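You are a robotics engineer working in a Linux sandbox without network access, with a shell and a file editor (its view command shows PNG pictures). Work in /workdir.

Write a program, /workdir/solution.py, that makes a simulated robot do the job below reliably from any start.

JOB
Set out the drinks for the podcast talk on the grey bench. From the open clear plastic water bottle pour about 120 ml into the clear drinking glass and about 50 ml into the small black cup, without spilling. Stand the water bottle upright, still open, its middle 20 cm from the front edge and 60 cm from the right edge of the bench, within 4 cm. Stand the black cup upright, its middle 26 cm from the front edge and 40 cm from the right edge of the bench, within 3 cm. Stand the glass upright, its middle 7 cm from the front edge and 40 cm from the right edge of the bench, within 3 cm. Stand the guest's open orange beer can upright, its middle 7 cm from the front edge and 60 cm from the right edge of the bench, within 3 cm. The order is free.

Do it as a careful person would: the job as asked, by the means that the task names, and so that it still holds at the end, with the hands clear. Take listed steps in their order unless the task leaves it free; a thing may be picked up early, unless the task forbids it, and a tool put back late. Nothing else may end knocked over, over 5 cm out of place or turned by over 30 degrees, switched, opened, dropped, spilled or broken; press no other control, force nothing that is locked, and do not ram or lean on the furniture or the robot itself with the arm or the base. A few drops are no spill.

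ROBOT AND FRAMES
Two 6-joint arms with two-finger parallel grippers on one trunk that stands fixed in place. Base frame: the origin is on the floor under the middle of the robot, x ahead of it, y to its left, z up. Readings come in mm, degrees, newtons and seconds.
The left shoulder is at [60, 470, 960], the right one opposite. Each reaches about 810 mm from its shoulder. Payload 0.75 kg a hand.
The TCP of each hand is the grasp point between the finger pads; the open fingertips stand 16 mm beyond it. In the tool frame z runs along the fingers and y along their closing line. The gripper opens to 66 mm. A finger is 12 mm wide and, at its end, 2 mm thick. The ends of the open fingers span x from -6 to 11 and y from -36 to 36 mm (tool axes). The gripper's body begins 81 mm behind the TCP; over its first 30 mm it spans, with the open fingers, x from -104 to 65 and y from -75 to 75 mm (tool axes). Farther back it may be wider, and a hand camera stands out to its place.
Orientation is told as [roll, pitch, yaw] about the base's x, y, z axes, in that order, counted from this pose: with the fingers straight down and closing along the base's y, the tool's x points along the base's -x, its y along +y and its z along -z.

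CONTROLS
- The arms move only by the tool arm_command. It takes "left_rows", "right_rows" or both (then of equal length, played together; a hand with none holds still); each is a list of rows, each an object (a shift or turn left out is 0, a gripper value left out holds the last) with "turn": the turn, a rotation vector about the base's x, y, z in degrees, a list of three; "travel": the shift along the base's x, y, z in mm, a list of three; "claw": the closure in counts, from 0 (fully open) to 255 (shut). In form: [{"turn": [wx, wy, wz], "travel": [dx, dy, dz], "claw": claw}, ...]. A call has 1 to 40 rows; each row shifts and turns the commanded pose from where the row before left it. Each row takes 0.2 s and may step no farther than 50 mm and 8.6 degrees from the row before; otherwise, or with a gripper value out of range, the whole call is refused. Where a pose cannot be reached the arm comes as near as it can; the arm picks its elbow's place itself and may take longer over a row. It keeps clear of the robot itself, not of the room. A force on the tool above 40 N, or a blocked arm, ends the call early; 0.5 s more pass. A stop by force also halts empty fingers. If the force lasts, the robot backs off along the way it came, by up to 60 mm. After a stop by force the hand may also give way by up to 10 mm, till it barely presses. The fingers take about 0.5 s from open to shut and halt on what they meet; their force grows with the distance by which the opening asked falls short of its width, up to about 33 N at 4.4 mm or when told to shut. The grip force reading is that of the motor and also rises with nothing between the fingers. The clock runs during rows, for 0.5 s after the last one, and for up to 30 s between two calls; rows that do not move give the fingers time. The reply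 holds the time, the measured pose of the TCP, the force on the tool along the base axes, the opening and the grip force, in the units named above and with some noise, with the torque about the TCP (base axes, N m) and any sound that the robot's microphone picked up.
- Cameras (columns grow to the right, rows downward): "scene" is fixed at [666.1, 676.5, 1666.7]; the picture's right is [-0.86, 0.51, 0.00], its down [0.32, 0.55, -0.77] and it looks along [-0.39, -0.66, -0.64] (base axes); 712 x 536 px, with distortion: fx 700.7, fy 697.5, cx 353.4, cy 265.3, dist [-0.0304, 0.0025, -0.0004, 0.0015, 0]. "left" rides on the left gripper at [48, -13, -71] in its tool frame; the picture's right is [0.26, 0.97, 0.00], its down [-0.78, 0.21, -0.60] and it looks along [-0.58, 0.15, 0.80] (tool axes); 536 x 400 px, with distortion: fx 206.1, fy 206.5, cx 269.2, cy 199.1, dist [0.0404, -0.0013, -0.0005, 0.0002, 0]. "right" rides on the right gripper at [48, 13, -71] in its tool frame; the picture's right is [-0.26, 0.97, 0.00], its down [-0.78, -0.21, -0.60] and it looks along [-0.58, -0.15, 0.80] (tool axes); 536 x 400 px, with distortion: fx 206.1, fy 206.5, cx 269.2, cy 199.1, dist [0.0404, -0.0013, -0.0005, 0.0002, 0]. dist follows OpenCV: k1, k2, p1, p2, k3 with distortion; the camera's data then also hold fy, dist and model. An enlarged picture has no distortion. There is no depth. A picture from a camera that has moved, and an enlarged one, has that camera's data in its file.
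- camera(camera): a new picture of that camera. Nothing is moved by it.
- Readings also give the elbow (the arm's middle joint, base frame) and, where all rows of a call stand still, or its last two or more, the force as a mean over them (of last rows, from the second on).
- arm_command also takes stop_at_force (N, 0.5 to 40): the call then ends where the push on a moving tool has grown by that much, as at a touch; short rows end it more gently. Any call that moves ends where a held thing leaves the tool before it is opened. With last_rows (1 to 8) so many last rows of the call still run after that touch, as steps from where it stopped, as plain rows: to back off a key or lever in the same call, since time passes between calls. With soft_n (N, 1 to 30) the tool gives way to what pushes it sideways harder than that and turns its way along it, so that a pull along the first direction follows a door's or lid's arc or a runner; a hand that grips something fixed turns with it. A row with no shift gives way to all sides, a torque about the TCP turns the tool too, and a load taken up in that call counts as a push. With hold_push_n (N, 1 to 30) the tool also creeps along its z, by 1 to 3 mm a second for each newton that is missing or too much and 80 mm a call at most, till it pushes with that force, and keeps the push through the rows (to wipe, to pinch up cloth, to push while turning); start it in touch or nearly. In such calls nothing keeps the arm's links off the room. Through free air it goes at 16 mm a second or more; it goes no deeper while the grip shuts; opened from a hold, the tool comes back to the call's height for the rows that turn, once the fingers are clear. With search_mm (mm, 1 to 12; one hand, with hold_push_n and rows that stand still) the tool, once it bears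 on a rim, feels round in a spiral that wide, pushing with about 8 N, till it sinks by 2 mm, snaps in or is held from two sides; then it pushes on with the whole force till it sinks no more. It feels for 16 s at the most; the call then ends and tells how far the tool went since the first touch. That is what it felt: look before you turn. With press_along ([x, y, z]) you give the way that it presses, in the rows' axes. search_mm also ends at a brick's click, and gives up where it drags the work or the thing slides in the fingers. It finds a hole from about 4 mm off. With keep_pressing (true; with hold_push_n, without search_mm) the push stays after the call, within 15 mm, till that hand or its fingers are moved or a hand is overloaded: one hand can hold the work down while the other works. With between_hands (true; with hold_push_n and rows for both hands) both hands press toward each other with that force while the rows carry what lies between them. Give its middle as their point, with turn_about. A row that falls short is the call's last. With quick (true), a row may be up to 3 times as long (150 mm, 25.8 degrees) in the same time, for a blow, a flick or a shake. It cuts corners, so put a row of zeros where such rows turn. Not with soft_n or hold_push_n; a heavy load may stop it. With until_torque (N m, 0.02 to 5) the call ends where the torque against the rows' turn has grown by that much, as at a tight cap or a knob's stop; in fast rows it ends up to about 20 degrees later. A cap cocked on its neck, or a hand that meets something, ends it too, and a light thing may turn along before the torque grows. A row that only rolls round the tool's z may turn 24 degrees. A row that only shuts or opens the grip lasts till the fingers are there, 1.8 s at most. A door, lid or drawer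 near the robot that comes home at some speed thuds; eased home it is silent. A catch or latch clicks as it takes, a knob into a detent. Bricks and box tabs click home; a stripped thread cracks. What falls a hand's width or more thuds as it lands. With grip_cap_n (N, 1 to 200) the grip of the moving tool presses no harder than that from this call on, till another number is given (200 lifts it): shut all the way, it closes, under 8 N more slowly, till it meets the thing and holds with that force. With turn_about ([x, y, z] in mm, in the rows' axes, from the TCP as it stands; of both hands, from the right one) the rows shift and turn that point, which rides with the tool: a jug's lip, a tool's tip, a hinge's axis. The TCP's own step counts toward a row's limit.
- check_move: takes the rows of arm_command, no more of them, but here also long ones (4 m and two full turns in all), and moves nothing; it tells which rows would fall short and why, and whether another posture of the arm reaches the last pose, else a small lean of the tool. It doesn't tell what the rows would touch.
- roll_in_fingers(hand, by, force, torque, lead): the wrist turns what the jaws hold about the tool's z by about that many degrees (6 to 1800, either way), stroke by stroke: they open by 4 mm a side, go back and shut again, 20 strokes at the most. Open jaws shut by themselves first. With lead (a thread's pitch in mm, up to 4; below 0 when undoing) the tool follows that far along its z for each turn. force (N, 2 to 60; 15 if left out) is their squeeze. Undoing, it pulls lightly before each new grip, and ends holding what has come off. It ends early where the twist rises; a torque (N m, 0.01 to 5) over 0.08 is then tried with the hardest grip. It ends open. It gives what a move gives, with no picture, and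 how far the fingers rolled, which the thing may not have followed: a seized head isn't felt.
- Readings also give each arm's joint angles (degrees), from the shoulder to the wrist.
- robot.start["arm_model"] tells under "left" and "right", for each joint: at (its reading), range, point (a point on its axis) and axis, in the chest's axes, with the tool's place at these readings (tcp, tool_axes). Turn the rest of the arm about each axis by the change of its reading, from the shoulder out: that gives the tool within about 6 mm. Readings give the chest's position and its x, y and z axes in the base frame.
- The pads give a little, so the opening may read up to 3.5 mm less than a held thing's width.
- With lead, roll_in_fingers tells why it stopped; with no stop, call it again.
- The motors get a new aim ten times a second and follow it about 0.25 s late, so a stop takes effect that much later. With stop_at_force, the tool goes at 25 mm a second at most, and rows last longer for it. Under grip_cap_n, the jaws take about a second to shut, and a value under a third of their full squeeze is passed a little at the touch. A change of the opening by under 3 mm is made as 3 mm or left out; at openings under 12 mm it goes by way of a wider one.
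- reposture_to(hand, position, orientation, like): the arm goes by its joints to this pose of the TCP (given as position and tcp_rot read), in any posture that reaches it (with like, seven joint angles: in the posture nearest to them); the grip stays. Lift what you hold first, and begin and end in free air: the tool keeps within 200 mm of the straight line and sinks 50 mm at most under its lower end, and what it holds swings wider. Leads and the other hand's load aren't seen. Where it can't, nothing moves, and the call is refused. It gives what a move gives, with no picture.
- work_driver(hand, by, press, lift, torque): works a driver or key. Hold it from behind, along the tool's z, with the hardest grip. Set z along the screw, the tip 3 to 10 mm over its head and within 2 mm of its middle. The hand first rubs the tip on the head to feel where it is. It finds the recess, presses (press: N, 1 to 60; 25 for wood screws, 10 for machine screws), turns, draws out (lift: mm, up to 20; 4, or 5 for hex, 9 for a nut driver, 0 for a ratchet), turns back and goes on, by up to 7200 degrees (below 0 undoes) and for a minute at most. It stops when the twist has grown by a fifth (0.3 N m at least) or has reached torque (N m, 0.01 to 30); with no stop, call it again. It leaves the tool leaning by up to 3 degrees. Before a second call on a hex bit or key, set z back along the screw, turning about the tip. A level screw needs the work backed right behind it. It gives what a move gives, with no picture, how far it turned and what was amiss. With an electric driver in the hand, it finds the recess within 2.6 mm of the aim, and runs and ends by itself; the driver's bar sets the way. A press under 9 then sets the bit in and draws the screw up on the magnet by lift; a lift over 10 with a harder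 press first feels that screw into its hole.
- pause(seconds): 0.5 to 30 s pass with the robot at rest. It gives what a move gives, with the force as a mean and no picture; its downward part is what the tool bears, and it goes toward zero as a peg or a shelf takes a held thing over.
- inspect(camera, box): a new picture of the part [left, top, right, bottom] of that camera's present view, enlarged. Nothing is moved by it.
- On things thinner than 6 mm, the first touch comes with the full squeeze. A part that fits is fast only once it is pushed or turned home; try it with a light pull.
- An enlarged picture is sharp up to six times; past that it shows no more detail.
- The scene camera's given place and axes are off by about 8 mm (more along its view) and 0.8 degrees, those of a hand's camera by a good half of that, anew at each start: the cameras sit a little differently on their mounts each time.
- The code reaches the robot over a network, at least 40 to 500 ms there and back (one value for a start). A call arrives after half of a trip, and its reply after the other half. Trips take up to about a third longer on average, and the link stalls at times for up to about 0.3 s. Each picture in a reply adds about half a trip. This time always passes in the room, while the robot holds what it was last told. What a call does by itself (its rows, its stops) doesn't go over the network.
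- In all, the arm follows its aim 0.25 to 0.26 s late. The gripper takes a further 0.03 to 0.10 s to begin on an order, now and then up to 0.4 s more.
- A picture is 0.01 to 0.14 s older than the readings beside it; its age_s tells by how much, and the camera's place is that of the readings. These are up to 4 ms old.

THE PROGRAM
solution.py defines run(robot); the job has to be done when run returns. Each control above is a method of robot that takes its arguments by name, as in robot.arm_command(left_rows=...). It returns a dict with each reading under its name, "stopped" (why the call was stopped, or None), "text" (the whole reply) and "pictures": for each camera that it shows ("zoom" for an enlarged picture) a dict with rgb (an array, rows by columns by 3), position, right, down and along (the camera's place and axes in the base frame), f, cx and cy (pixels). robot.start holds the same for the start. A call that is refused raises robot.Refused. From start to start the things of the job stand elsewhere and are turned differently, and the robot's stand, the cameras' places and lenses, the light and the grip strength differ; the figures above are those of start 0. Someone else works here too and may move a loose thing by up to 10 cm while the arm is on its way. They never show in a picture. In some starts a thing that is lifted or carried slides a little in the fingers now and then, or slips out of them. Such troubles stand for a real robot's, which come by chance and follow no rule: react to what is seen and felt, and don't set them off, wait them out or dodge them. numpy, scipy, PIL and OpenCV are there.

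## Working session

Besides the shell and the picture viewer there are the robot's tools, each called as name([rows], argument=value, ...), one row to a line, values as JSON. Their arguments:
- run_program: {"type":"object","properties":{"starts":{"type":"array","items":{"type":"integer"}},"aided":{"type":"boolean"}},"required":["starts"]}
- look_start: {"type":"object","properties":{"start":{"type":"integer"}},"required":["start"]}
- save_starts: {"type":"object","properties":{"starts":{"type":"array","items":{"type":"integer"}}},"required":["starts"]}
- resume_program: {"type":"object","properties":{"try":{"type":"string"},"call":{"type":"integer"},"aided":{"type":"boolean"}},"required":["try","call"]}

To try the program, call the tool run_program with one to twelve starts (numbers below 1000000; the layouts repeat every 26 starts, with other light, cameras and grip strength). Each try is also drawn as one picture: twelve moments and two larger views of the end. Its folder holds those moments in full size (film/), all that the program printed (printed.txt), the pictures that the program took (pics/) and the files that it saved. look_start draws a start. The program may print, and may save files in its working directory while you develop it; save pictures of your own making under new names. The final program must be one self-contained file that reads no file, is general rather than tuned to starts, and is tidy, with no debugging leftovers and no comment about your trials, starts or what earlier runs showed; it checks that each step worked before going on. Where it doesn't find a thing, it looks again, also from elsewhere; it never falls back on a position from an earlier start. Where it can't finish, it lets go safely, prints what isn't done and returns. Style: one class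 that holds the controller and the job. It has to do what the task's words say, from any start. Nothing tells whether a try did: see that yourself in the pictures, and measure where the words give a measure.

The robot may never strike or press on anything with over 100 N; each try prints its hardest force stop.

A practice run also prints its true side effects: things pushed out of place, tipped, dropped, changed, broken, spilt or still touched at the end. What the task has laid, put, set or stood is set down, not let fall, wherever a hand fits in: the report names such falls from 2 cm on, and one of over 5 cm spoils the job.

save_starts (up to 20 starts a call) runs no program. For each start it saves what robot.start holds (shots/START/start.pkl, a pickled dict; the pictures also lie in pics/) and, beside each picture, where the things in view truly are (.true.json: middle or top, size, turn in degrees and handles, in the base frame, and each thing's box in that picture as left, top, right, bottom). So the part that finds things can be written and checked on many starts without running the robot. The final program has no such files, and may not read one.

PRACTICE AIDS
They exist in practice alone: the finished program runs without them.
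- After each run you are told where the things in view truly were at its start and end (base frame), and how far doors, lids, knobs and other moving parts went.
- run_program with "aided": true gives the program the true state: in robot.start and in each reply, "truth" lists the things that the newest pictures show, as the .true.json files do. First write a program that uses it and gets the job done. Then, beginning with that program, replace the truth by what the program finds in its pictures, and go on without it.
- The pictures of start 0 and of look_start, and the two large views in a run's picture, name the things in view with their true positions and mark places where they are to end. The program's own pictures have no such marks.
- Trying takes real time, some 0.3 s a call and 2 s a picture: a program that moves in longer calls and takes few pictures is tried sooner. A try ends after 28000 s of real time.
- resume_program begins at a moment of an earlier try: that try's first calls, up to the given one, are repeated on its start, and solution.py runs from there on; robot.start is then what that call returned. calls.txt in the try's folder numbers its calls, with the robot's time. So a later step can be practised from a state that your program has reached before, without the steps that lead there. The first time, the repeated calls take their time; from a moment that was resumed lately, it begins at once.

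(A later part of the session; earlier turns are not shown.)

```bash
cd /workdir; wc -l src/*; ls; ls runs 2>/dev/null | tail
```

```text
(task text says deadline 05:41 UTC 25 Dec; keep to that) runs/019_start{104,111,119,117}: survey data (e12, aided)
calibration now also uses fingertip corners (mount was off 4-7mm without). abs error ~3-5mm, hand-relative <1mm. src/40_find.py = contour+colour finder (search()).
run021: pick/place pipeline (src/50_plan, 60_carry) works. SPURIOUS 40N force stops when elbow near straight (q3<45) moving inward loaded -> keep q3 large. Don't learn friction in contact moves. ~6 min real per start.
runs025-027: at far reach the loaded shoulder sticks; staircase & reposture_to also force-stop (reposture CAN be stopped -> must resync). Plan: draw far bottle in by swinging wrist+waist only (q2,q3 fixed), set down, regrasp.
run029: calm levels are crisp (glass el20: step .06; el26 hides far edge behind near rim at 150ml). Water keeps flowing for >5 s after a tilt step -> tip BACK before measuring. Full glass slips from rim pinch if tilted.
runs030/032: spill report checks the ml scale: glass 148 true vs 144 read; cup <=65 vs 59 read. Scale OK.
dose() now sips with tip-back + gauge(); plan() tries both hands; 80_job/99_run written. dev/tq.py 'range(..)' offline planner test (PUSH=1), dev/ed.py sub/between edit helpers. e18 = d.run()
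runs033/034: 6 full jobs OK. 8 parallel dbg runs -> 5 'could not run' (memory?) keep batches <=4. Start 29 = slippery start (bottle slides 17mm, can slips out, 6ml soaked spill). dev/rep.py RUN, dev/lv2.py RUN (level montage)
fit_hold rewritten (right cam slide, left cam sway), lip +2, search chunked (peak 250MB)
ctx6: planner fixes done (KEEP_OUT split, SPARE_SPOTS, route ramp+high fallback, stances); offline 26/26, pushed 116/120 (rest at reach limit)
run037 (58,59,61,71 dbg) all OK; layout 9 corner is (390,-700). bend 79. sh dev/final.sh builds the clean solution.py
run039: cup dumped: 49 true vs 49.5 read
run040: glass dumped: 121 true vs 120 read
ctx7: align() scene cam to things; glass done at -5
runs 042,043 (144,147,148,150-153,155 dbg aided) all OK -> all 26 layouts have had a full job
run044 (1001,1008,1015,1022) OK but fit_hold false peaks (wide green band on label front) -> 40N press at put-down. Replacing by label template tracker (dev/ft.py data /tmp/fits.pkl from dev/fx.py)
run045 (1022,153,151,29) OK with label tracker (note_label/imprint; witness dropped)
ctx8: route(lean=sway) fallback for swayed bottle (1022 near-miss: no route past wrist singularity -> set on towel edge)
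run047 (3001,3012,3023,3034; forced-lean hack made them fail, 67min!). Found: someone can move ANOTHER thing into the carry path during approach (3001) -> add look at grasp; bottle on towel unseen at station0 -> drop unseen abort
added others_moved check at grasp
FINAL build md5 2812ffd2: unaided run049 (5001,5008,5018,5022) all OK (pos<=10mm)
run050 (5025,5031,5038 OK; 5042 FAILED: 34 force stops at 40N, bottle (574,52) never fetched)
  210 src/00_head.py
  108 src/10_motion.py
   80 src/20_cam.py
  113 src/30_calib.py
  210 src/40_find.py
  210 src/50_plan.py
  134 src/60_carry.py
  178 src/70_pour.py
   46 src/80_job.py
    4 src/99_run.py
 1293 total
__pycache__
dev
pics
runs
shots
solution.py
src
start0
048_start3056
049_start5001
049_start5008
049_start5018
049_start5022
050_start5025
050_start5031
050_start5038
050_start5042
051_start5042
```

```bash
cd /workdir; cat src/00_head* src/10_motion*
```

```text
"""Sets out the drinks on the bench: pours water into a glass and a cup and stands
glass, cup, bottle and can on their places.

Lengths are in mm, angles in degrees, volumes in ml, all in the robot's base frame.
"""
import heapq
import itertools

import cv2
import numpy as np
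from scipy.spatial.transform import Rotation

# The arms: link lengths, joint ranges, and the signs that turn readings into model angles.
SHOULDER = {"left": np.array([60.0, 470.0, 960.0]), "right": np.array([60.0, -470.0, 960.0])}
UPPER_ARM, FOREARM, HAND, ELBOW_KINK = 305.9, 300.0, 199.7, 11.25
JOINT_RANGE = np.array([[-175, 175], [-104, 70], [2, 178], [-175, 175], [-105, 126], [-175, 175.0]])
JOINT_SIGN = {"right": np.ones(6), "left": np.array([-1, 1, 1, -1, 1, -1.0])}
FINGERS_DOWN = np.diag([-1.0, 1.0, -1.0])
WRIST_TO_TOOL = np.array([[0, 0, 1.0], [0, 1, 0], [-1, 0, 0]])
CAMERA_PLACE = {"left": np.array([48, -13, -71.0]), "right": np.array([48, 13, -71.0])}
CAMERA_AXES = {hand: np.array([[-0.2588 * s, 0.9659, 0.0], [-0.7799, -0.209 * s, -0.59],
                               [-0.57, -0.1527 * s, 0.8074]]).T for hand, s in (("left", -1), ("right", 1))}
FINGERTIPS = np.array([[8.0, -33.0, 15.0], [8.0, 33.0, 15.0]])
# The hand in its tool frame. A finger's y counts outward from its pad; balls are (x, y, z, radius).
FINGER_CORNERS = np.array([[-4, 0, 16], [9, 0, 16], [-13, 0, -62], [-13, 30, -62], [14, 25, -20], [16, 42, -60.0]])
FINGER_BALLS = np.array([[3, 1, 10, 6], [2, 5, -10, 10], [0, 11, -30, 17], [-12, 14, -55, 16], [12, 14, -55, 16.0]])
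HAND_BALLS = np.array([[x, y, -96, 20] for x in (-10, 10) for y in (-58, -29, 0, 29, 58)]
                      + [[50, -10, -78, 17], [50, 10, -78, 17], [-55, 0, -120, 22], [-85, 0, -115, 30],
                         [0, 0, -135, 36], [0, 0, -170, 36], [0, 0, -200, 38.0]])
UP = np.array([0.0, 0.0, 1.0])
BENCH = 915.0
# Boxes that the arms keep out of, from the bench's front right corner: the bench itself,
# the wall beside it, and the strips along its back for the appliances, their handles and the tools.
KEEP_OUT = np.array([[[0, -999, -999], [999, 2500, 6]], [[-999, -999, -999], [999, -10, 999]],
                     [[436, 0, 0], [999, 2500, 330]], [[403, 0, 140], [999, 2500, 250]],
                     [[270, 820, 0], [999, 2500, 85]], [[305, 1060, 0], [999, 2500, 250]]], float)
# Bare spots of the bench, between towel and bottle cap, on which a thing may be stood aside.
SPARE_SPOTS = [(x, y, 0) for x in range(60, 331, 45) for y in range(400, 781, 45) if x < 200 or y < 680]

# The job: each thing's distance from the front and from the right edge, and the leeway; the drinks.
GOALS = {"glass": (70, 400, 30), "cup": (260, 400, 30), "bottle": (200, 600, 40), "can": (70, 600, 30)}
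DRINKS = {"glass": 120.0, "cup": 50.0}

# The things. sure: the likeness that counts as seen; wall: two (radius, height) of the outline;
# rims: circles that show, as (radius, height, degrees to either side of the near point);
# paint: coloured patches, as (colour, radius, lowest, highest, degrees to either side).
THINGS = {
    "glass": {"radius": 38.7, "height": 92, "sure": 0.3, "wall": [(35.2, 5), (38.6, 88)],
              "rims": [(37.4, 92, 180), (37.4, 92, 174), (32.5, 12.5, 180)], "paint": []},
    "cup": {"radius": 31.5, "height": 50, "sure": 0.55, "wall": [(29.2, 4), (31.3, 46)],
            "rims": [(30.4, 50, 180), (29, 0.5, 75)], "paint": [("dark", 30, 10, 42, 55)]},
    "can": {"radius": 32.7, "height": 115, "sure": 0.35, "wall": [(32.7, 15), (32.7, 95)],
            "rims": [(26.3, 115, 180), (32.7, 98.5, 70)], "paint": [("orange", 32.7, 50, 92, 55)]},
    "bottle": {"radius": 32.2, "height": 213, "sure": 0.25, "wall": [(32.2, 65), (32.2, 108)],
               "rims": [(15.6, 199.3, 120), (32.2, 61.5, 70), (32.2, 111.5, 70)],
               "paint": [("yellow", 15, 199.3, 199.3, 100), ("green", 32.2, 63.5, 63.5, 55)]}}
# Points on the near side of the bottle's label, from the bottle's foot.
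LABEL = np.array([[-32.2 * np.cos(angle), 32.2 * np.sin(angle), height + angle]
                  for angle in np.linspace(-0.9, 0.9, 14) for height in range(60, 113, 2)])

# How the things are held. Glass and cup are pinched by the rim, since the jaws don't span them.
# branch: the way the wrist bends; dips: of the fingers; swing: the liked azimuth off the arm's plane;
# opening: of the jaws on the way in; widths: what they may read on the thing; load: its weight in N;
# offsets: the TCP from the foot (ahead, left, up);
# stations: the far look, the near look and the point over the thing, as (back along the fingers, up);
# bend: with a straighter elbow, friction reads as an overload when the arm draws the load in.
RIM_GRIP = {"hands": ("right", "left"), "branch": 1, "dips": (60, 50, 72, 40), "swing": 0,
            "opening": 30, "widths": (1.5, 12), "stations": [(190, 20), (75, 15), (0, 32)], "bend": 50}
GRIPS = {
    "glass": {**RIM_GRIP, "load": 2.0, "offsets": [(0, -37.4, 84), (0, 37.4, 84)]},
    "cup": {**RIM_GRIP, "load": 0.3, "offsets": [(0, -30.4, 42), (0, 30.4, 42)]},
    "can": {"hands": ("left", "right"), "branch": 1, "dips": (45, 35, 55), "swing": 0,
            "opening": 66, "widths": (58, 65.5), "load": 3.0, "offsets": [(0, 0, 85)],
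            "stations": [(190, 20), (100, 10), (0, 50)], "bend": 55},
    "bottle": {"hands": ("right", "left"), "branch": -1, "dips": (10, 3), "swing": -15,
               "opening": 66, "widths": (50, 64.5), "load": 3.5, "offsets": [(3, 0, 90)],
               "stations": [(190, 90), (100, 55), (0, 72)], "bend": 79}}
LIFT = 32.0

# Insides, as heights and the radii there.
BORES = {"glass": ([12.5, 92], [32.3, 36]), "cup": ([3, 50], [27, 29.4]),
         "bottle": ([2, 10, 135, 150, 170, 190, 212.5], [26, 30.7, 30.7, 26.2, 18.2, 11.8, 10.8])}
# How water shows against a vessel's far wall: the weights of log red, green and blue, the least
# step in that tint, and the angles from above at which it is best seen; the largest sip that the
# vessel takes, and the shortfall that isn't worth another one.
WATER = {"glass": {"tint": (-1, 0, 1), "step": 0.014, "elevations": (20, 16, 24), "sip": 28, "short": 5},
         "cup": {"tint": (0.4, 0.3, 0.3), "step": 0.2, "elevations": (42, 39, 36), "sip": 20, "short": 4}}

# Postures from which the hand cameras look the bench over; they turn every wrist joint both ways.
SURVEY = {
    "right": [(22, -38, 112, -22, 95, 80), (12, -26, 100, -14, 90, 112), (5, -45, 128, 36, 62, -49),
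              (18, -20, 91, 8, 72, -106), (21, 15, 42, 17, 105, -66), (16, -26, 108, 40, 41, 56),
              (30, -22, 105, -42, 50, 110), (53, 1, 67, -5, 89, 58), (45, 5, 62, -25, 75, -45)],
    "left": [(-15, -21, 95, -31, 91, -15), (-32, -38, 118, -18, 55, 22), (-36, -13, 85, -1, 69, 94),
             (-42, 15, 45, -10, 100, 40), (-25, -19, 103, -45, 38, -49), (-50, -30, 115, 45, 42, -110),
             (-57, 10, 55, -1, 85, -38), (-50, 5, 62, 25, 75, 45)]}
REST = np.array([0.0, -22.0, 85.0, 0.0, 85.0, 0.0])


def turn(vector):
    """Rotation matrix of a rotation vector in degrees."""
    return cv2.Rodrigues(np.radians(np.asarray(vector, float)))[0]


def turn_vector(matrix):
    return Rotation.from_matrix(matrix).as_rotvec(degrees=True)


def unit(vector):
    return vector / (np.linalg.norm(vector, axis=-1, keepdims=True) + 1e-12)


def heading(azimuth):
    return np.array([np.cos(np.radians(azimuth)), np.sin(np.radians(azimuth)), 0.0])


def bearing(vector):
    return np.degrees(np.arctan2(vector[1], vector[0]))


def pointing(azimuth, dip):
    """Tool axes with the fingers along an azimuth, dipped below the level, closing level."""
    return turn([0, 0, azimuth]) @ turn([0, dip - 90, 0]) @ FINGERS_DOWN


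def links(hand, q):
    """Elbow, wrist, TCP and tool axes of an arm at the joint angles q."""
    waist = turn([0, 0, q[0]])
    elbow = SHOULDER[hand] + waist @ turn([0, q[1] + ELBOW_KINK, 0])[:, 2] * UPPER_ARM
    forearm = waist @ turn([0, q[1] + q[2] - 90, 0])
    wrist = elbow + forearm[:, 0] * FOREARM
    axes = forearm @ turn([q[3], 0, 0]) @ turn([0, q[4], 0]) @ turn([q[5], 0, 0]) @ WRIST_TO_TOOL
    return elbow, wrist, wrist + axes[:, 2] * HAND, axes


def forward(hand, q):
    return links(hand, q)[2:]


def inverse(hand, place, axes, branch):
    """Joint angles for a tool pose, with the wrist bent the way of branch's sign; None if too far."""
    wrist = place - axes[:, 2] * HAND - SHOULDER[hand]
    cosine = (wrist @ wrist - UPPER_ARM ** 2 - FOREARM ** 2) / (2 * UPPER_ARM * FOREARM)
    if abs(cosine) > 1:
        return None
    bend = np.arccos(cosine)
    rise = (np.arctan2(wrist[2], np.hypot(*wrist[:2]))
            + np.arctan2(FOREARM * np.sin(bend), UPPER_ARM + FOREARM * cosine))
    q = [bearing(wrist), 90 - np.degrees(rise) - ELBOW_KINK, np.degrees(bend) + ELBOW_KINK]
    rest = (turn([0, 0, q[0]]) @ turn([0, q[1] + q[2] - 90, 0])).T @ axes @ WRIST_TO_TOOL.T
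    sign = 1 if branch >= 0 else -1
    return np.r_[q, np.degrees([np.arctan2(sign * rest[1, 0], -sign * rest[2, 0]),
                                sign * np.arccos(np.clip(rest[0, 0], -1, 1)),
                                np.arctan2(sign * rest[0, 1], sign * rest[0, 2])])]


def joint_room(q):
    """Degrees left before a joint reaches its limit or the wrist is straight."""
    if q is None:
        return -np.inf
    return min((q - JOINT_RANGE[:, 0]).min(), (JOINT_RANGE[:, 1] - q).min(), abs(q[4]) - 5)


def content(name, level):
    """What an upright vessel holds up to a level."""
    heights = np.linspace(BORES[name][0][0], level, 50)
    return np.pi * np.mean(np.interp(heights, *BORES[name]) ** 2) * (level - heights[0]) / 1000


def retained(tilt):
    """What the bottle can hold at a tilt."""
    heights = np.arange(BORES["bottle"][0][0], BORES["bottle"][0][-1] + 0.1, 0.5)
    radii = np.interp(heights, *BORES["bottle"])
    cosine, sine = np.cos(np.radians(tilt)), np.sin(np.radians(tilt))
    weir = (heights * cosine - radii * sine)[heights > 135].max()
    dry = np.clip((heights * cosine - weir) / (radii * sine + 1e-9), -1, 1)
    return np.sum(radii ** 2 * (np.arccos(dry) - dry * np.sqrt(1 - dry ** 2))) * 0.5 / 1000


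def project(view, points):
    """Pixels of base-frame points in a view; points behind the camera land far outside."""
    local = (np.asarray(points, float) - view["place"]) @ view["axes"]
    plane = np.where(local[..., 2:] > 5, local[..., :2] / np.maximum(local[..., 2:], 5), 9.0)
    return view["centre"] + plane * view["focal"]


def sight(view, pixels):
    """Base-frame unit rays through pixels of a view."""
    plane = (np.asarray(pixels, float) - view["centre"]) / view["focal"]
    return unit(np.concatenate([plane, np.ones_like(plane[..., :1])], -1)) @ view["axes"].T


class DrinksJob:
    """The controller of both arms and the cameras, and the job itself."""

    def __init__(self, robot):
        self.robot = robot
        self.state = robot.start
        self.joint_error = {hand: np.zeros(6) for hand in SHOULDER}
        self.mount_error = {camera: np.zeros(6) for camera in ("left", "right", "scene")}
        self.command = {hand: None for hand in SHOULDER}
        self.friction = {hand: np.zeros((2, 6)) for hand in SHOULDER}
        self.load = {hand: 0.0 for hand in SHOULDER}
        self.touching = False
        self.corner = None
        self.at = {}
        self.hold = None
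        self.poured = {name: 0.0 for name in DRINKS}
        self.brink = retained(55)

    # ------------------------------------------------------------------ motion

    def read_joints(self, hand):
        """Joint angles as the motors count them, taken from the steadier pose reading."""
        angles = np.delete(self.state[hand + "_joint angles"], 2) * JOINT_SIGN[hand]
        axes = Rotation.from_euler("xyz", self.state[hand + "_tcp_rot"], degrees=True).as_matrix()
        q = inverse(hand, np.array(self.state[hand + "_position"]), axes @ FINGERS_DOWN, angles[4])
        return q if q is not None and np.abs(q - angles).max() < 1 else angles

    def joints(self, hand):
        return self.read_joints(hand) + self.joint_error[hand]

    def pose(self, hand):
        return forward(hand, self.joints(hand))

    def opening(self, hand):
        return self.state[hand + "_gripper_width"]

    def reposture(self, hand, q):
        """Moves through free air to a posture, which may lie on the wrist's other branch."""
        q = q - self.joint_error[hand]
        place, axes = forward(hand, q)
        self.state = self.robot.reposture_to(
            hand=hand, position=place.tolist(), like=np.insert(q * JOINT_SIGN[hand], 2, 0).tolist(),
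            orientation=Rotation.from_matrix(axes @ FINGERS_DOWN).as_euler("xyz", degrees=True).tolist())
        self.command[hand] = q
        if self.state["stopped"]:
            self.command[hand] = self.read_joints(hand)
            raise RuntimeError(f"the {hand} arm was {self.state['stopped']}")

    def lead(self, hand, q):
        """How far each joint's command has to lie from it to move it down (row 0) or up (row 1)."""
        height = forward(hand, q)[0][2]
        lever = np.array([forward(hand, q + step)[0][2] - height for step in np.eye(6) * 0.0573])
        bare = np.array([[-0.2, -0.75 - 2.8 * abs(lever[1]), -0.5 - 1.1 * abs(lever[2]), -0.2, -0.3, -0.2],
                         [0.2, 0.0, 0.1, 0.4, 0.2, 0.3]])
        weight = self.load[hand] * lever * [0, 0.3, 0.3, 1.5, 1.5, 1.5]
        return bare + weight + 0.4 * np.abs(weight) * [[-1], [1]] + self.friction[hand]

    def send(self, hand, commands, width=None):
        """Plays joint commands, one row each or more where a row would be too long."""
        rows = []
        place, axes = forward(hand, self.command[hand])
        for q in commands:
            next_place, next_axes = forward(hand, q)
            travel, twist = next_place - place, turn_vector(next_axes @ axes.T)
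            count = int(max(np.linalg.norm(travel) / 49, np.linalg.norm(twist) / 8.5)) + 1
            row = {"travel": (travel / count).tolist(), "turn": (twist / count).tolist()}
            rows += [row if width is None else {**row, "claw": round(255 * (1 - width / 66))}] * count
            place, axes = next_place, next_axes
        self.command[hand] = commands[-1]
        for first in range(0, len(rows), 40):
            self.state = self.robot.arm_command(**{hand + "_rows": rows[first:first + 40]})
            if self.state["stopped"] or "out of reach" in self.state["text"]:
                self.reposture(hand, self.joints(hand) + self.lead(hand, self.joints(hand)).mean(0))
                return False
        return True

    def follow(self, hand, postures, width=None):
        """Runs through postures, leading each joint by its sag and friction. False if stopped."""
        start = self.joints(hand)
        anchor, way, commands = start, np.zeros(6, int), []
        for q in postures:
            moving = np.abs(q - anchor) > [0.03, 0.12, 0.12, 0.15, 0.12, 0.1]
            way = np.where(moving, np.sign(q - anchor), way).astype(int)
            anchor = np.where(moving, q, anchor)
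            down, up = self.lead(hand, q)
            lead = np.where(way > 0, up, np.where(way < 0, down, (up + down) / 2))
            commands.append(q - self.joint_error[hand] + lead)
        if not self.send(hand, commands, width):
            return False
        miss = np.clip(postures[-1] - self.joints(hand), -1, 1)
        for joint in np.flatnonzero(way * (not self.touching)):
            self.friction[hand][int(way[joint] > 0), joint] += 0.6 * miss[joint]
        self.friction[hand] = np.clip(self.friction[hand], -1, 1)
        return True

    def line(self, hand, start, place, axes, step=30, pivot=np.zeros(3)):
        """Postures along which the tool point pivot runs straight from start to a pose; None if it can't."""
        first_place, first_axes = forward(hand, start)
        twist = turn_vector(axes @ first_axes.T)
        count = int(max(np.linalg.norm(place - first_place) / step, np.linalg.norm(twist) / (2 + step / 8))) + 1
        begin, end = first_place + first_axes @ pivot, place + axes @ pivot
        postures = []
        for share in np.arange(1, count + 1) / count:
            between = turn(twist * share) @ first_axes
            q = inverse(hand, begin + (end - begin) * share - between @ pivot, between, start[4])
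            if joint_room(q) < 2 or np.abs(q - (postures or [start])[-1]).max() > 60:
                return None
            postures.append(q)
        return postures

    def move(self, hand, place, axes, step=30, within=None, pivot=np.zeros(3), width=None):
        """Straight move, step mm a row, corrected until it ends within so many mm. False if stopped."""
        for _ in range(1 if within is None else 6):
            postures = self.line(hand, self.joints(hand), place, axes, step, pivot)
            if postures is None:
                raise RuntimeError(f"the {hand} arm can't reach {np.round(place)}")
            if not self.follow(hand, postures, width):
                return False
            if within is None or np.linalg.norm((self.pose(hand)[0] - place) * [1, 1, 0.4]) < within:
                break
        return True

    def grip(self, hand, width):
        """Sets the opening; 0 shuts with the whole force."""
        self.send(hand, [self.command[hand]] * 3, width)
```

```bash
cd /workdir; cat src/50_plan* src/60_carry*
```

```text
    # ---------------------------------------------------------------- planning

    @staticmethod
    def balls(hand, q, opening=66):
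        """Balls that cover an arm's fingers, hand and forearm."""
        elbow, wrist, tcp, axes = links(hand, q)
        finger = FINGER_BALLS + [0, opening / 2, 0, 0]
        local = np.vstack([finger, finger * [1, -1, 1, 1], HAND_BALLS])
        return np.vstack([np.c_[tcp + local[:, :3] @ axes.T, local[:, 3]],
                          np.linspace(np.r_[wrist, 42], np.r_[elbow, 42], 6)[1:]])

    def clearance(self, balls, ignore=(), boxes=KEEP_OUT):
        """The smallest gap between the balls and the things, the bench and what stands behind."""
        centres, radii = balls[:, :3] - self.corner, balls[:, 3]
        outside = np.maximum(boxes[:, :1] - centres, centres - boxes[:, 1:])
        gaps = [*(np.linalg.norm(np.maximum(outside, 0), axis=2) + np.minimum(outside.max(2), 0))]
        for name, place in self.at.items():
            if name not in ignore:
                aside = np.hypot(*(balls[:, :2] - place[:2]).T) - THINGS[name]["radius"]
                above = centres[:, 2] - THINGS[name]["height"]
                gaps.append(np.hypot(aside.clip(0), above.clip(0)) + np.minimum(np.maximum(aside, above), 0))
        return (np.array(gaps) - radii).min()

    @staticmethod
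    def apart(balls, others):
        return (np.linalg.norm(balls[:, None, :3] - others[:, :3], axis=2) - balls[:, None, 3] - others[:, 3]).min()

    def travel(self, hand, q):
        """Takes an empty hand to a posture, by way of drawn-in ones where the direct way is tight."""
        start = self.joints(hand)
        other = "left" if hand == "right" else "right"
        others = self.balls(other, self.joints(other))
        leave, arrive = np.r_[start[0], REST[1:3], start[3:]], np.r_[q[0], REST[1:3], q[3:]]

        def room(way):
            swept = np.vstack([self.balls(hand, a + (b - a) * share) for a, b in zip([start] + way, way)
                               for share in np.linspace(0.08, 1, 12)])
            return min(self.clearance(swept), self.apart(swept, others), 45) - 4 * len(way)

        for posture in max(([q], [leave, q], [arrive, q], [leave, arrive, q]), key=room):
            self.reposture(hand, posture)

    @staticmethod
    def holding(hold, foot, azimuth, tip=np.zeros(3)):
        """Tool pose for a held thing with its foot at a place, tipped by a rotation vector."""
        frame = turn(tip) @ turn([0, 0, azimuth])
        return foot + frame @ hold["offset"], frame @ hold["axes"]

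    def room_for(self, name, foot, tip=np.zeros(3), ignore=()):
        """The clearance of a thing itself, with its foot at a place."""
        spine = np.linspace(16, THINGS[name]["height"] - 20, 7)[:, None] * turn(tip)[:, 2]
        return self.clearance(np.c_[foot + spine, np.full(7, THINGS[name]["radius"])], [name, *ignore], KEEP_OUT[1:])

    def carrying(self, hold, foot, azimuth, tip=np.zeros(3), ignore=()):
        """The posture for a held thing's pose, and the clearance of the arm and the thing there."""
        name, hand = hold["name"], hold["hand"]
        q = inverse(hand, *self.holding(hold, foot, azimuth, tip), hold["branch"])
        if joint_room(q) < 4:
            return None, -np.inf
        arm = self.balls(hand, q, hold["widths"][1])
        return q, min(self.clearance(arm, [name]), self.room_for(name, foot, tip, ignore))

    def swung(self, hold, start, azimuth, foot):
        """The azimuth with which waist and wrist alone bring a far thing from start to a nearer foot.

        None where the elbow is bent enough to draw the thing in, or where foot is no nearer.
        """
        hand = hold["hand"]
        q = self.carrying(hold, start + UP * LIFT, azimuth)[0]
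        if q is None or q[2] >= hold["bend"]:
            return None
        wrist = links(hand, q)[1]
        arm, reach, before, after = (np.hypot(*side[:2]) for side in (
            wrist - SHOULDER[hand], start - wrist, start - SHOULDER[hand], foot - SHOULDER[hand]))
        if after > before:
            return None
        swing = np.degrees(np.arccos(np.clip((after ** 2 + reach ** 2 - arm ** 2) / (2 * after * reach), -1, 1)))
        side = np.sign(bearing(start - wrist) - bearing(start - SHOULDER[hand]))
        return azimuth + bearing(foot - SHOULDER[hand]) + side * swing - bearing(start - wrist)

    def stations(self, hold, foot, azimuth):
        """Tool places on the way in to a thing, the last one being the grasp, and the tool's axes."""
        place, axes = self.holding(hold, foot, azimuth)
        return [place - axes[:, 2] * back + UP * up for back, up in hold["stations"]] + [place], axes

    def merit(self, hold, foot, azimuth):
        """The clearance of the open hand's way in to a thing, and its joints' room."""
        hand = hold["hand"]
        places, axes = self.stations(hold, foot, azimuth)
        way = [a + (b - a) * share for a, b in zip(places, places[1:]) for share in (0, 0.33, 0.67)] + places[-1:]
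        postures = [inverse(hand, place, axes, hold["branch"]) for place in way]
        room = min(min(joint_room(q), np.inf if q is None else q[2] - 24) for q in postures)
        if room < 4 or np.abs(np.diff(postures, axis=0)).max() > 45:
            return -np.inf, room
        swept = np.vstack([self.balls(hand, q, hold["opening"]) for q in postures])
        return self.clearance(swept, [hold["name"]]), room

    def azimuths(self, hold, foot, least):
        """(score, azimuth) of the ways to stand the hand at a thing with at least that clearance, best first."""
        found = []
        for swing in range(-50, 51, 10):
            azimuth = bearing(foot - SHOULDER[hold["hand"]]) + hold["swing"] + swing
            clearance, room = self.merit(hold, foot, azimuth)
            if clearance >= least:
                stretch = max(hold["bend"] - self.carrying(hold, foot, azimuth)[0][2], 0)
                found.append((min(clearance, 25) + 0.6 * min(room, 12) - 0.08 * abs(swing) - 0.5 * stretch, azimuth))
        return sorted(found, reverse=True)

    def route(self, hold, start, start_azimuth, end, end_azimuth, lift=LIFT, lean=0.0):
        """Postures that carry a thing low over the bench and round the others; None if there's no way.

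        With lean, the thing is carried tipped away from the hand by that much.
        """
        shoulder, cell = SHOULDER[hold["hand"]], 16.0
        swings = start_azimuth - bearing(start - shoulder), end_azimuth - bearing(end - shoulder)
        far = self.swung(hold, start, start_azimuth, end) is not None

        def distances(foot):
            return np.linalg.norm([foot - start, foot - end], axis=1) + 1e-6

        def posture(foot):
            azimuth = self.swung(hold, start, start_azimuth, foot) if far else None
            if azimuth is None:
                swing = swings[0] if far else np.average(swings, weights=1 / distances(foot))
                azimuth = bearing(foot - shoulder) + swing
            height = min(lift, LIFT + 2 * distances(foot).min())
            return self.carrying(hold, foot + UP * height, azimuth, heading(azimuth + 90) * lean)

        ends = np.array([posture(start)[1], posture(end)[1]])
        if (ends < [-15, 5]).any():
            return None
        lowest = np.minimum(self.corner + [45, 60, 0], start)
        queue, seen = [(0.0, 0.0, [(0, 0)])], {(0, 0): 0.0}
        while queue:
            _, cost, path = heapq.heappop(queue)
            if np.linalg.norm(start[:2] + cell * np.array(path[-1]) - end[:2]) < 1.5 * cell:
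                feet = np.vstack([start + cell * np.c_[path, np.zeros(len(path))], end])
                feet[1:-1] = (feet[:-2] + 2 * feet[1:-1] + feet[2:]) / 4
                postures = [posture(foot)[0] for foot in feet]
                sound = all(q is not None for q in postures) and np.abs(np.diff(postures, axis=0)).max() < 35
                return postures if sound else None
            for step in itertools.product((-1, 0, 1), repeat=2):
                near = (path[-1][0] + step[0], path[-1][1] + step[1])
                foot = start + cell * np.array([*near, 0])
                if near in seen or (foot < lowest).any():
                    continue
                q, seen[near] = posture(foot)
                if seen[near] >= min(10, *(ends - 2 + distances(foot) / 5)):
                    tightness = max(40 - seen[near], 0) / 8 + max(14 - joint_room(q), 0) / 3
                    price = cost + cell * np.hypot(*step) * (1 + tightness)
                    heapq.heappush(queue, (price + np.linalg.norm(foot - end), price, path + [near]))
        return None

    def plan(self, name, goal, **limits):
        """A hold, and azimuths at both ends, with which a thing can be taken to goal; None if none."""
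        grip = {**GRIPS[name], **limits}
        if self.room_for(name, goal) < 12:
            return None
        for hand in grip["hands"]:
            options = []
            for (rank, dip), offset in itertools.product(enumerate(grip["dips"]), grip["offsets"]):
                hold = {**grip, "name": name, "hand": hand, "offset": np.array(offset, float),
                        "axes": pointing(0, dip), "sway": 0.0}
                starts = self.azimuths(hold, self.at[name], 4)[:3]
                ends = self.azimuths(hold, goal, 12)[:2] if starts else []
                for score, first in starts:
                    last = self.swung(hold, self.at[name], first, goal)
                    if last is None:
                        options += [(score + end[0] - 3 * rank, hold, first, end[1]) for end in ends]
                    elif self.merit(hold, goal, last)[0] >= 12:
                        options.append((score - 3 * rank - 30, hold, first, last))
            for _, hold, first, last in sorted(options, key=lambda option: -option[0])[:6]:
                if self.route(hold, self.at[name], first, goal, last) is not None:
                    return hold, first, last
        return None

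    def pouring_plan(self, name, goal):
        """Like plan, but with a hold that is good for pouring, and an elbow free to draw the thing in."""
        plan = self.plan(name, goal, hands=["right"], dips=GRIPS[name]["dips"][:1])
        return plan if plan and self.swung(plan[0], self.at[name], plan[1], goal) is None else None

    def goal(self, name):
        return self.corner + [*GOALS[name][:2], 0]

    def would_plan(self, planner, name, other, spot):
        """Whether a planner would get a thing to its goal with the other on a spot, or gone if that is None."""
        actual = self.at
        self.at = {key: place for key, place in {**actual, other: spot}.items() if place is not None}
        plan = planner(name, self.goal(name))
        self.at = actual
        return plan is not None

    def next_move(self, names, planner):
        """The thing to move next, and where to, so that a planner gets one of names to its goal; None if none."""
        for name in names:
            if planner(name, self.goal(name)):
                return name, self.goal(name)
        pairs = sorted(itertools.product(THINGS, names),
                       key=lambda pair: (pair[0] not in names, pair[0] == pair[1], GRIPS[pair[0]]["load"]))
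        for other, name in pairs:
            if other != name and not self.would_plan(planner, name, other, None):
                continue
            taken = [place for key, place in self.at.items() if key != other] + [self.goal(name)] * (other != name)
            nearest = sorted(self.corner + SPARE_SPOTS, key=lambda spot: np.linalg.norm(spot - self.at[other]))
            free = [spot for spot in [self.goal(other)] + nearest if np.linalg.norm(spot - taken, axis=1).min() > 105]
            for spot in free[:25]:
                if self.plan(other, spot) and self.would_plan(planner, name, other, spot):
                    return other, spot
        return None

    # ---------------------------------------------------------------- carrying

    def holds(self):
        """Whether the jaws still stand as they do on the held thing."""
        narrowest, widest = self.hold["widths"]
        return narrowest < self.opening(self.hold["hand"]) < widest

    def foot(self):
        """Where the held thing's foot is over the bench, and the hand's azimuth."""
        place, axes = self.pose(self.hold["hand"])
        frame = axes @ self.hold["axes"].T
        return np.r_[(place - frame @ self.hold["offset"])[:2], BENCH], bearing(frame[:, 0])

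    def note_label(self, hand, azimuth):
        """A view of the standing bottle between the open jaws, and the bottle's pose in it."""
        view, place, frames = self.photograph(hand), self.at["bottle"], turn([0, 0, azimuth])[None]
        shift = self.fit(view, "bottle", lambda shifts: (place + shifts, frames), [3, 2, 2.5])
        return view, np.array([place if shift is None else place + shift]), frames

    def fit_hold(self):
        """Sees by its label how a held bottle has slid, swayed and spun in the jaws, and corrects the hold."""
        hold = self.hold
        if "label" not in hold:
            return
        tcp, tool = self.pose(hold["hand"])

        def poses(changes):
            sway, spin = (Rotation.from_euler(axis, changes[:, [k]], degrees=True).as_matrix()
                          for axis, k in (("y", 3), ("z", 4)))
            frames = tool @ hold["axes"].T @ sway
            return tcp - np.einsum("nij,nj->ni", frames, hold["offset"] + changes[:, :3]), frames @ spin

        change = self.fit(self.photograph(hold["hand"]), "bottle", poses, [6, 0.8, 18, 4, 6], hold["label"])
        # Its weight draws a bottle down through the jaws, so a fit that has it higher is a false one.
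        if change is not None and hold["offset"][2] + change[2] > hold["offsets"][0][2] - 15:
            self.hold = {**hold, "offset": hold["offset"] + change[:3], "sway": hold["sway"] + change[3],
                         "axes": turn([0, -change[3], 0]) @ hold["axes"]}

    def sits_well(self):
        """Whether the bottle still sits in the jaws near enough as it was taken to pour with it."""
        return np.abs(self.hold["offset"] - self.hold["offsets"][0]).max() < 24 and abs(self.hold["sway"]) < 14

    def pick(self, hold, azimuth):
        """Looks, grips a thing and lifts it a little. False, with the hand clear again, if that failed."""
        name, hand, expected = hold["name"], hold["hand"], dict(self.at)
        places, axes = self.stations(hold, self.at[name], azimuth)
        self.look_out("left" if hand == "right" else "right")
        self.travel(hand, inverse(hand, places[0], axes, hold["branch"]))
        self.refresh()
        if any(np.linalg.norm(self.at[key] - expected[key]) > 15 for key in expected):
            return False

        place = self.watch(hand, name, 20)[1] if self.move(hand, places[1], axes, step=25, within=4) else None
        if place is None:
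            self.move(hand, places[0], axes)
            return False

        self.at[name] = place = np.r_[place[:2], BENCH]
        places, axes = self.stations(hold, place, azimuth)
        arrived = (self.move(hand, places[2], axes, step=15, within=1.0, width=hold["opening"])
                   and self.watch(hand, name, 11)[1] is not None and self.move(hand, places[3], axes, step=5))
        if not arrived or self.others_moved(name):
            self.withdraw(hold, places[3])
            return False

        self.hold = {**hold, "offset": np.r_[hold["offset"][:2], self.pose(hand)[0][2] - BENCH]}
        if name == "bottle":
            self.hold["label"] = self.note_label(hand, azimuth)
        del self.at[name]
        self.grip(hand, 0)
        if self.holds():
            self.load[hand] = hold["load"]
            if self.move(hand, *self.holding(self.hold, place + UP * LIFT, azimuth), step=5, within=4) and self.holds():
                return True
        self.put_down()
        return False

    def transport(self, end, azimuth):
        """Carries the held thing low to over a place. False if there's no way or it didn't get there."""
        self.fit_hold()
        hold, hand = self.hold, self.hold["hand"]
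        ends = *self.foot(), end, azimuth
        postures = (self.route(hold, *ends) or self.route(hold, *ends, lift=3 * LIFT)
                    or self.route(hold, *ends, lean=hold["sway"]))
        if postures is None or not self.follow(hand, postures) or not self.holds():
            return False
        self.fit_hold()
        return self.move(hand, *self.holding(self.hold, end + UP * LIFT, azimuth), step=8, within=3) and self.holds()

    def put_down(self):
        """Sets down what is held where it is, opens, and draws the hand back."""
        hold, hand = self.hold, self.hold["hand"]
        foot, azimuth = self.foot()
        if self.holds():
            self.move(hand, *self.holding(hold, foot + UP * 12, azimuth), step=4)
            self.touching = True
            self.move(hand, *self.holding(hold, foot - UP * 3, azimuth), step=3)
            self.touching = False
        self.load[hand] = 0.0
        self.grip(hand, hold["opening"])
        self.hold, self.at[hold["name"]] = None, foot
        self.withdraw(hold, self.pose(hand)[0])

    def withdraw(self, hold, grasp):
        """Draws the open hand back from where it grasped, the way it came in."""
        hand, axes = hold["hand"], self.pose(hold["hand"])[1]
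        far, near, over = (grasp - axes[:, 2] * back + UP * up for back, up in hold["stations"])
        self.move(hand, over, axes, step=6)
        self.move(hand, near, axes, step=15)
        self.move(hand, far, axes, step=25, width=66)

    def carry(self, name, goal):
        """One attempt at taking a thing to a place; the things are looked for afterwards."""
        hold, first, last = self.plan(name, goal)
        if self.pick(hold, first):
            self.transport(goal, last)
            self.put_down()
        self.look_round()

    def misplaced(self, names):
        """Those that stand too far from their goals. A filled vessel is left alone for as long as it may be."""
        return [name for name in names if np.linalg.norm(self.at[name] - self.goal(name))
                > (0.75 if self.poured.get(name) else 0.55) * GOALS[name][2]]

    def arrange(self, names):
        """Stands things on their goals, moving aside what is in the way."""
        for _ in range(10):
            move = self.next_move(self.misplaced(names), self.plan) if self.misplaced(names) else None
            if move is None:
                break
            self.carry(*move)
        if self.misplaced(names):
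            raise RuntimeError(f"the {' and the '.join(self.misplaced(names))} can't be placed")
```

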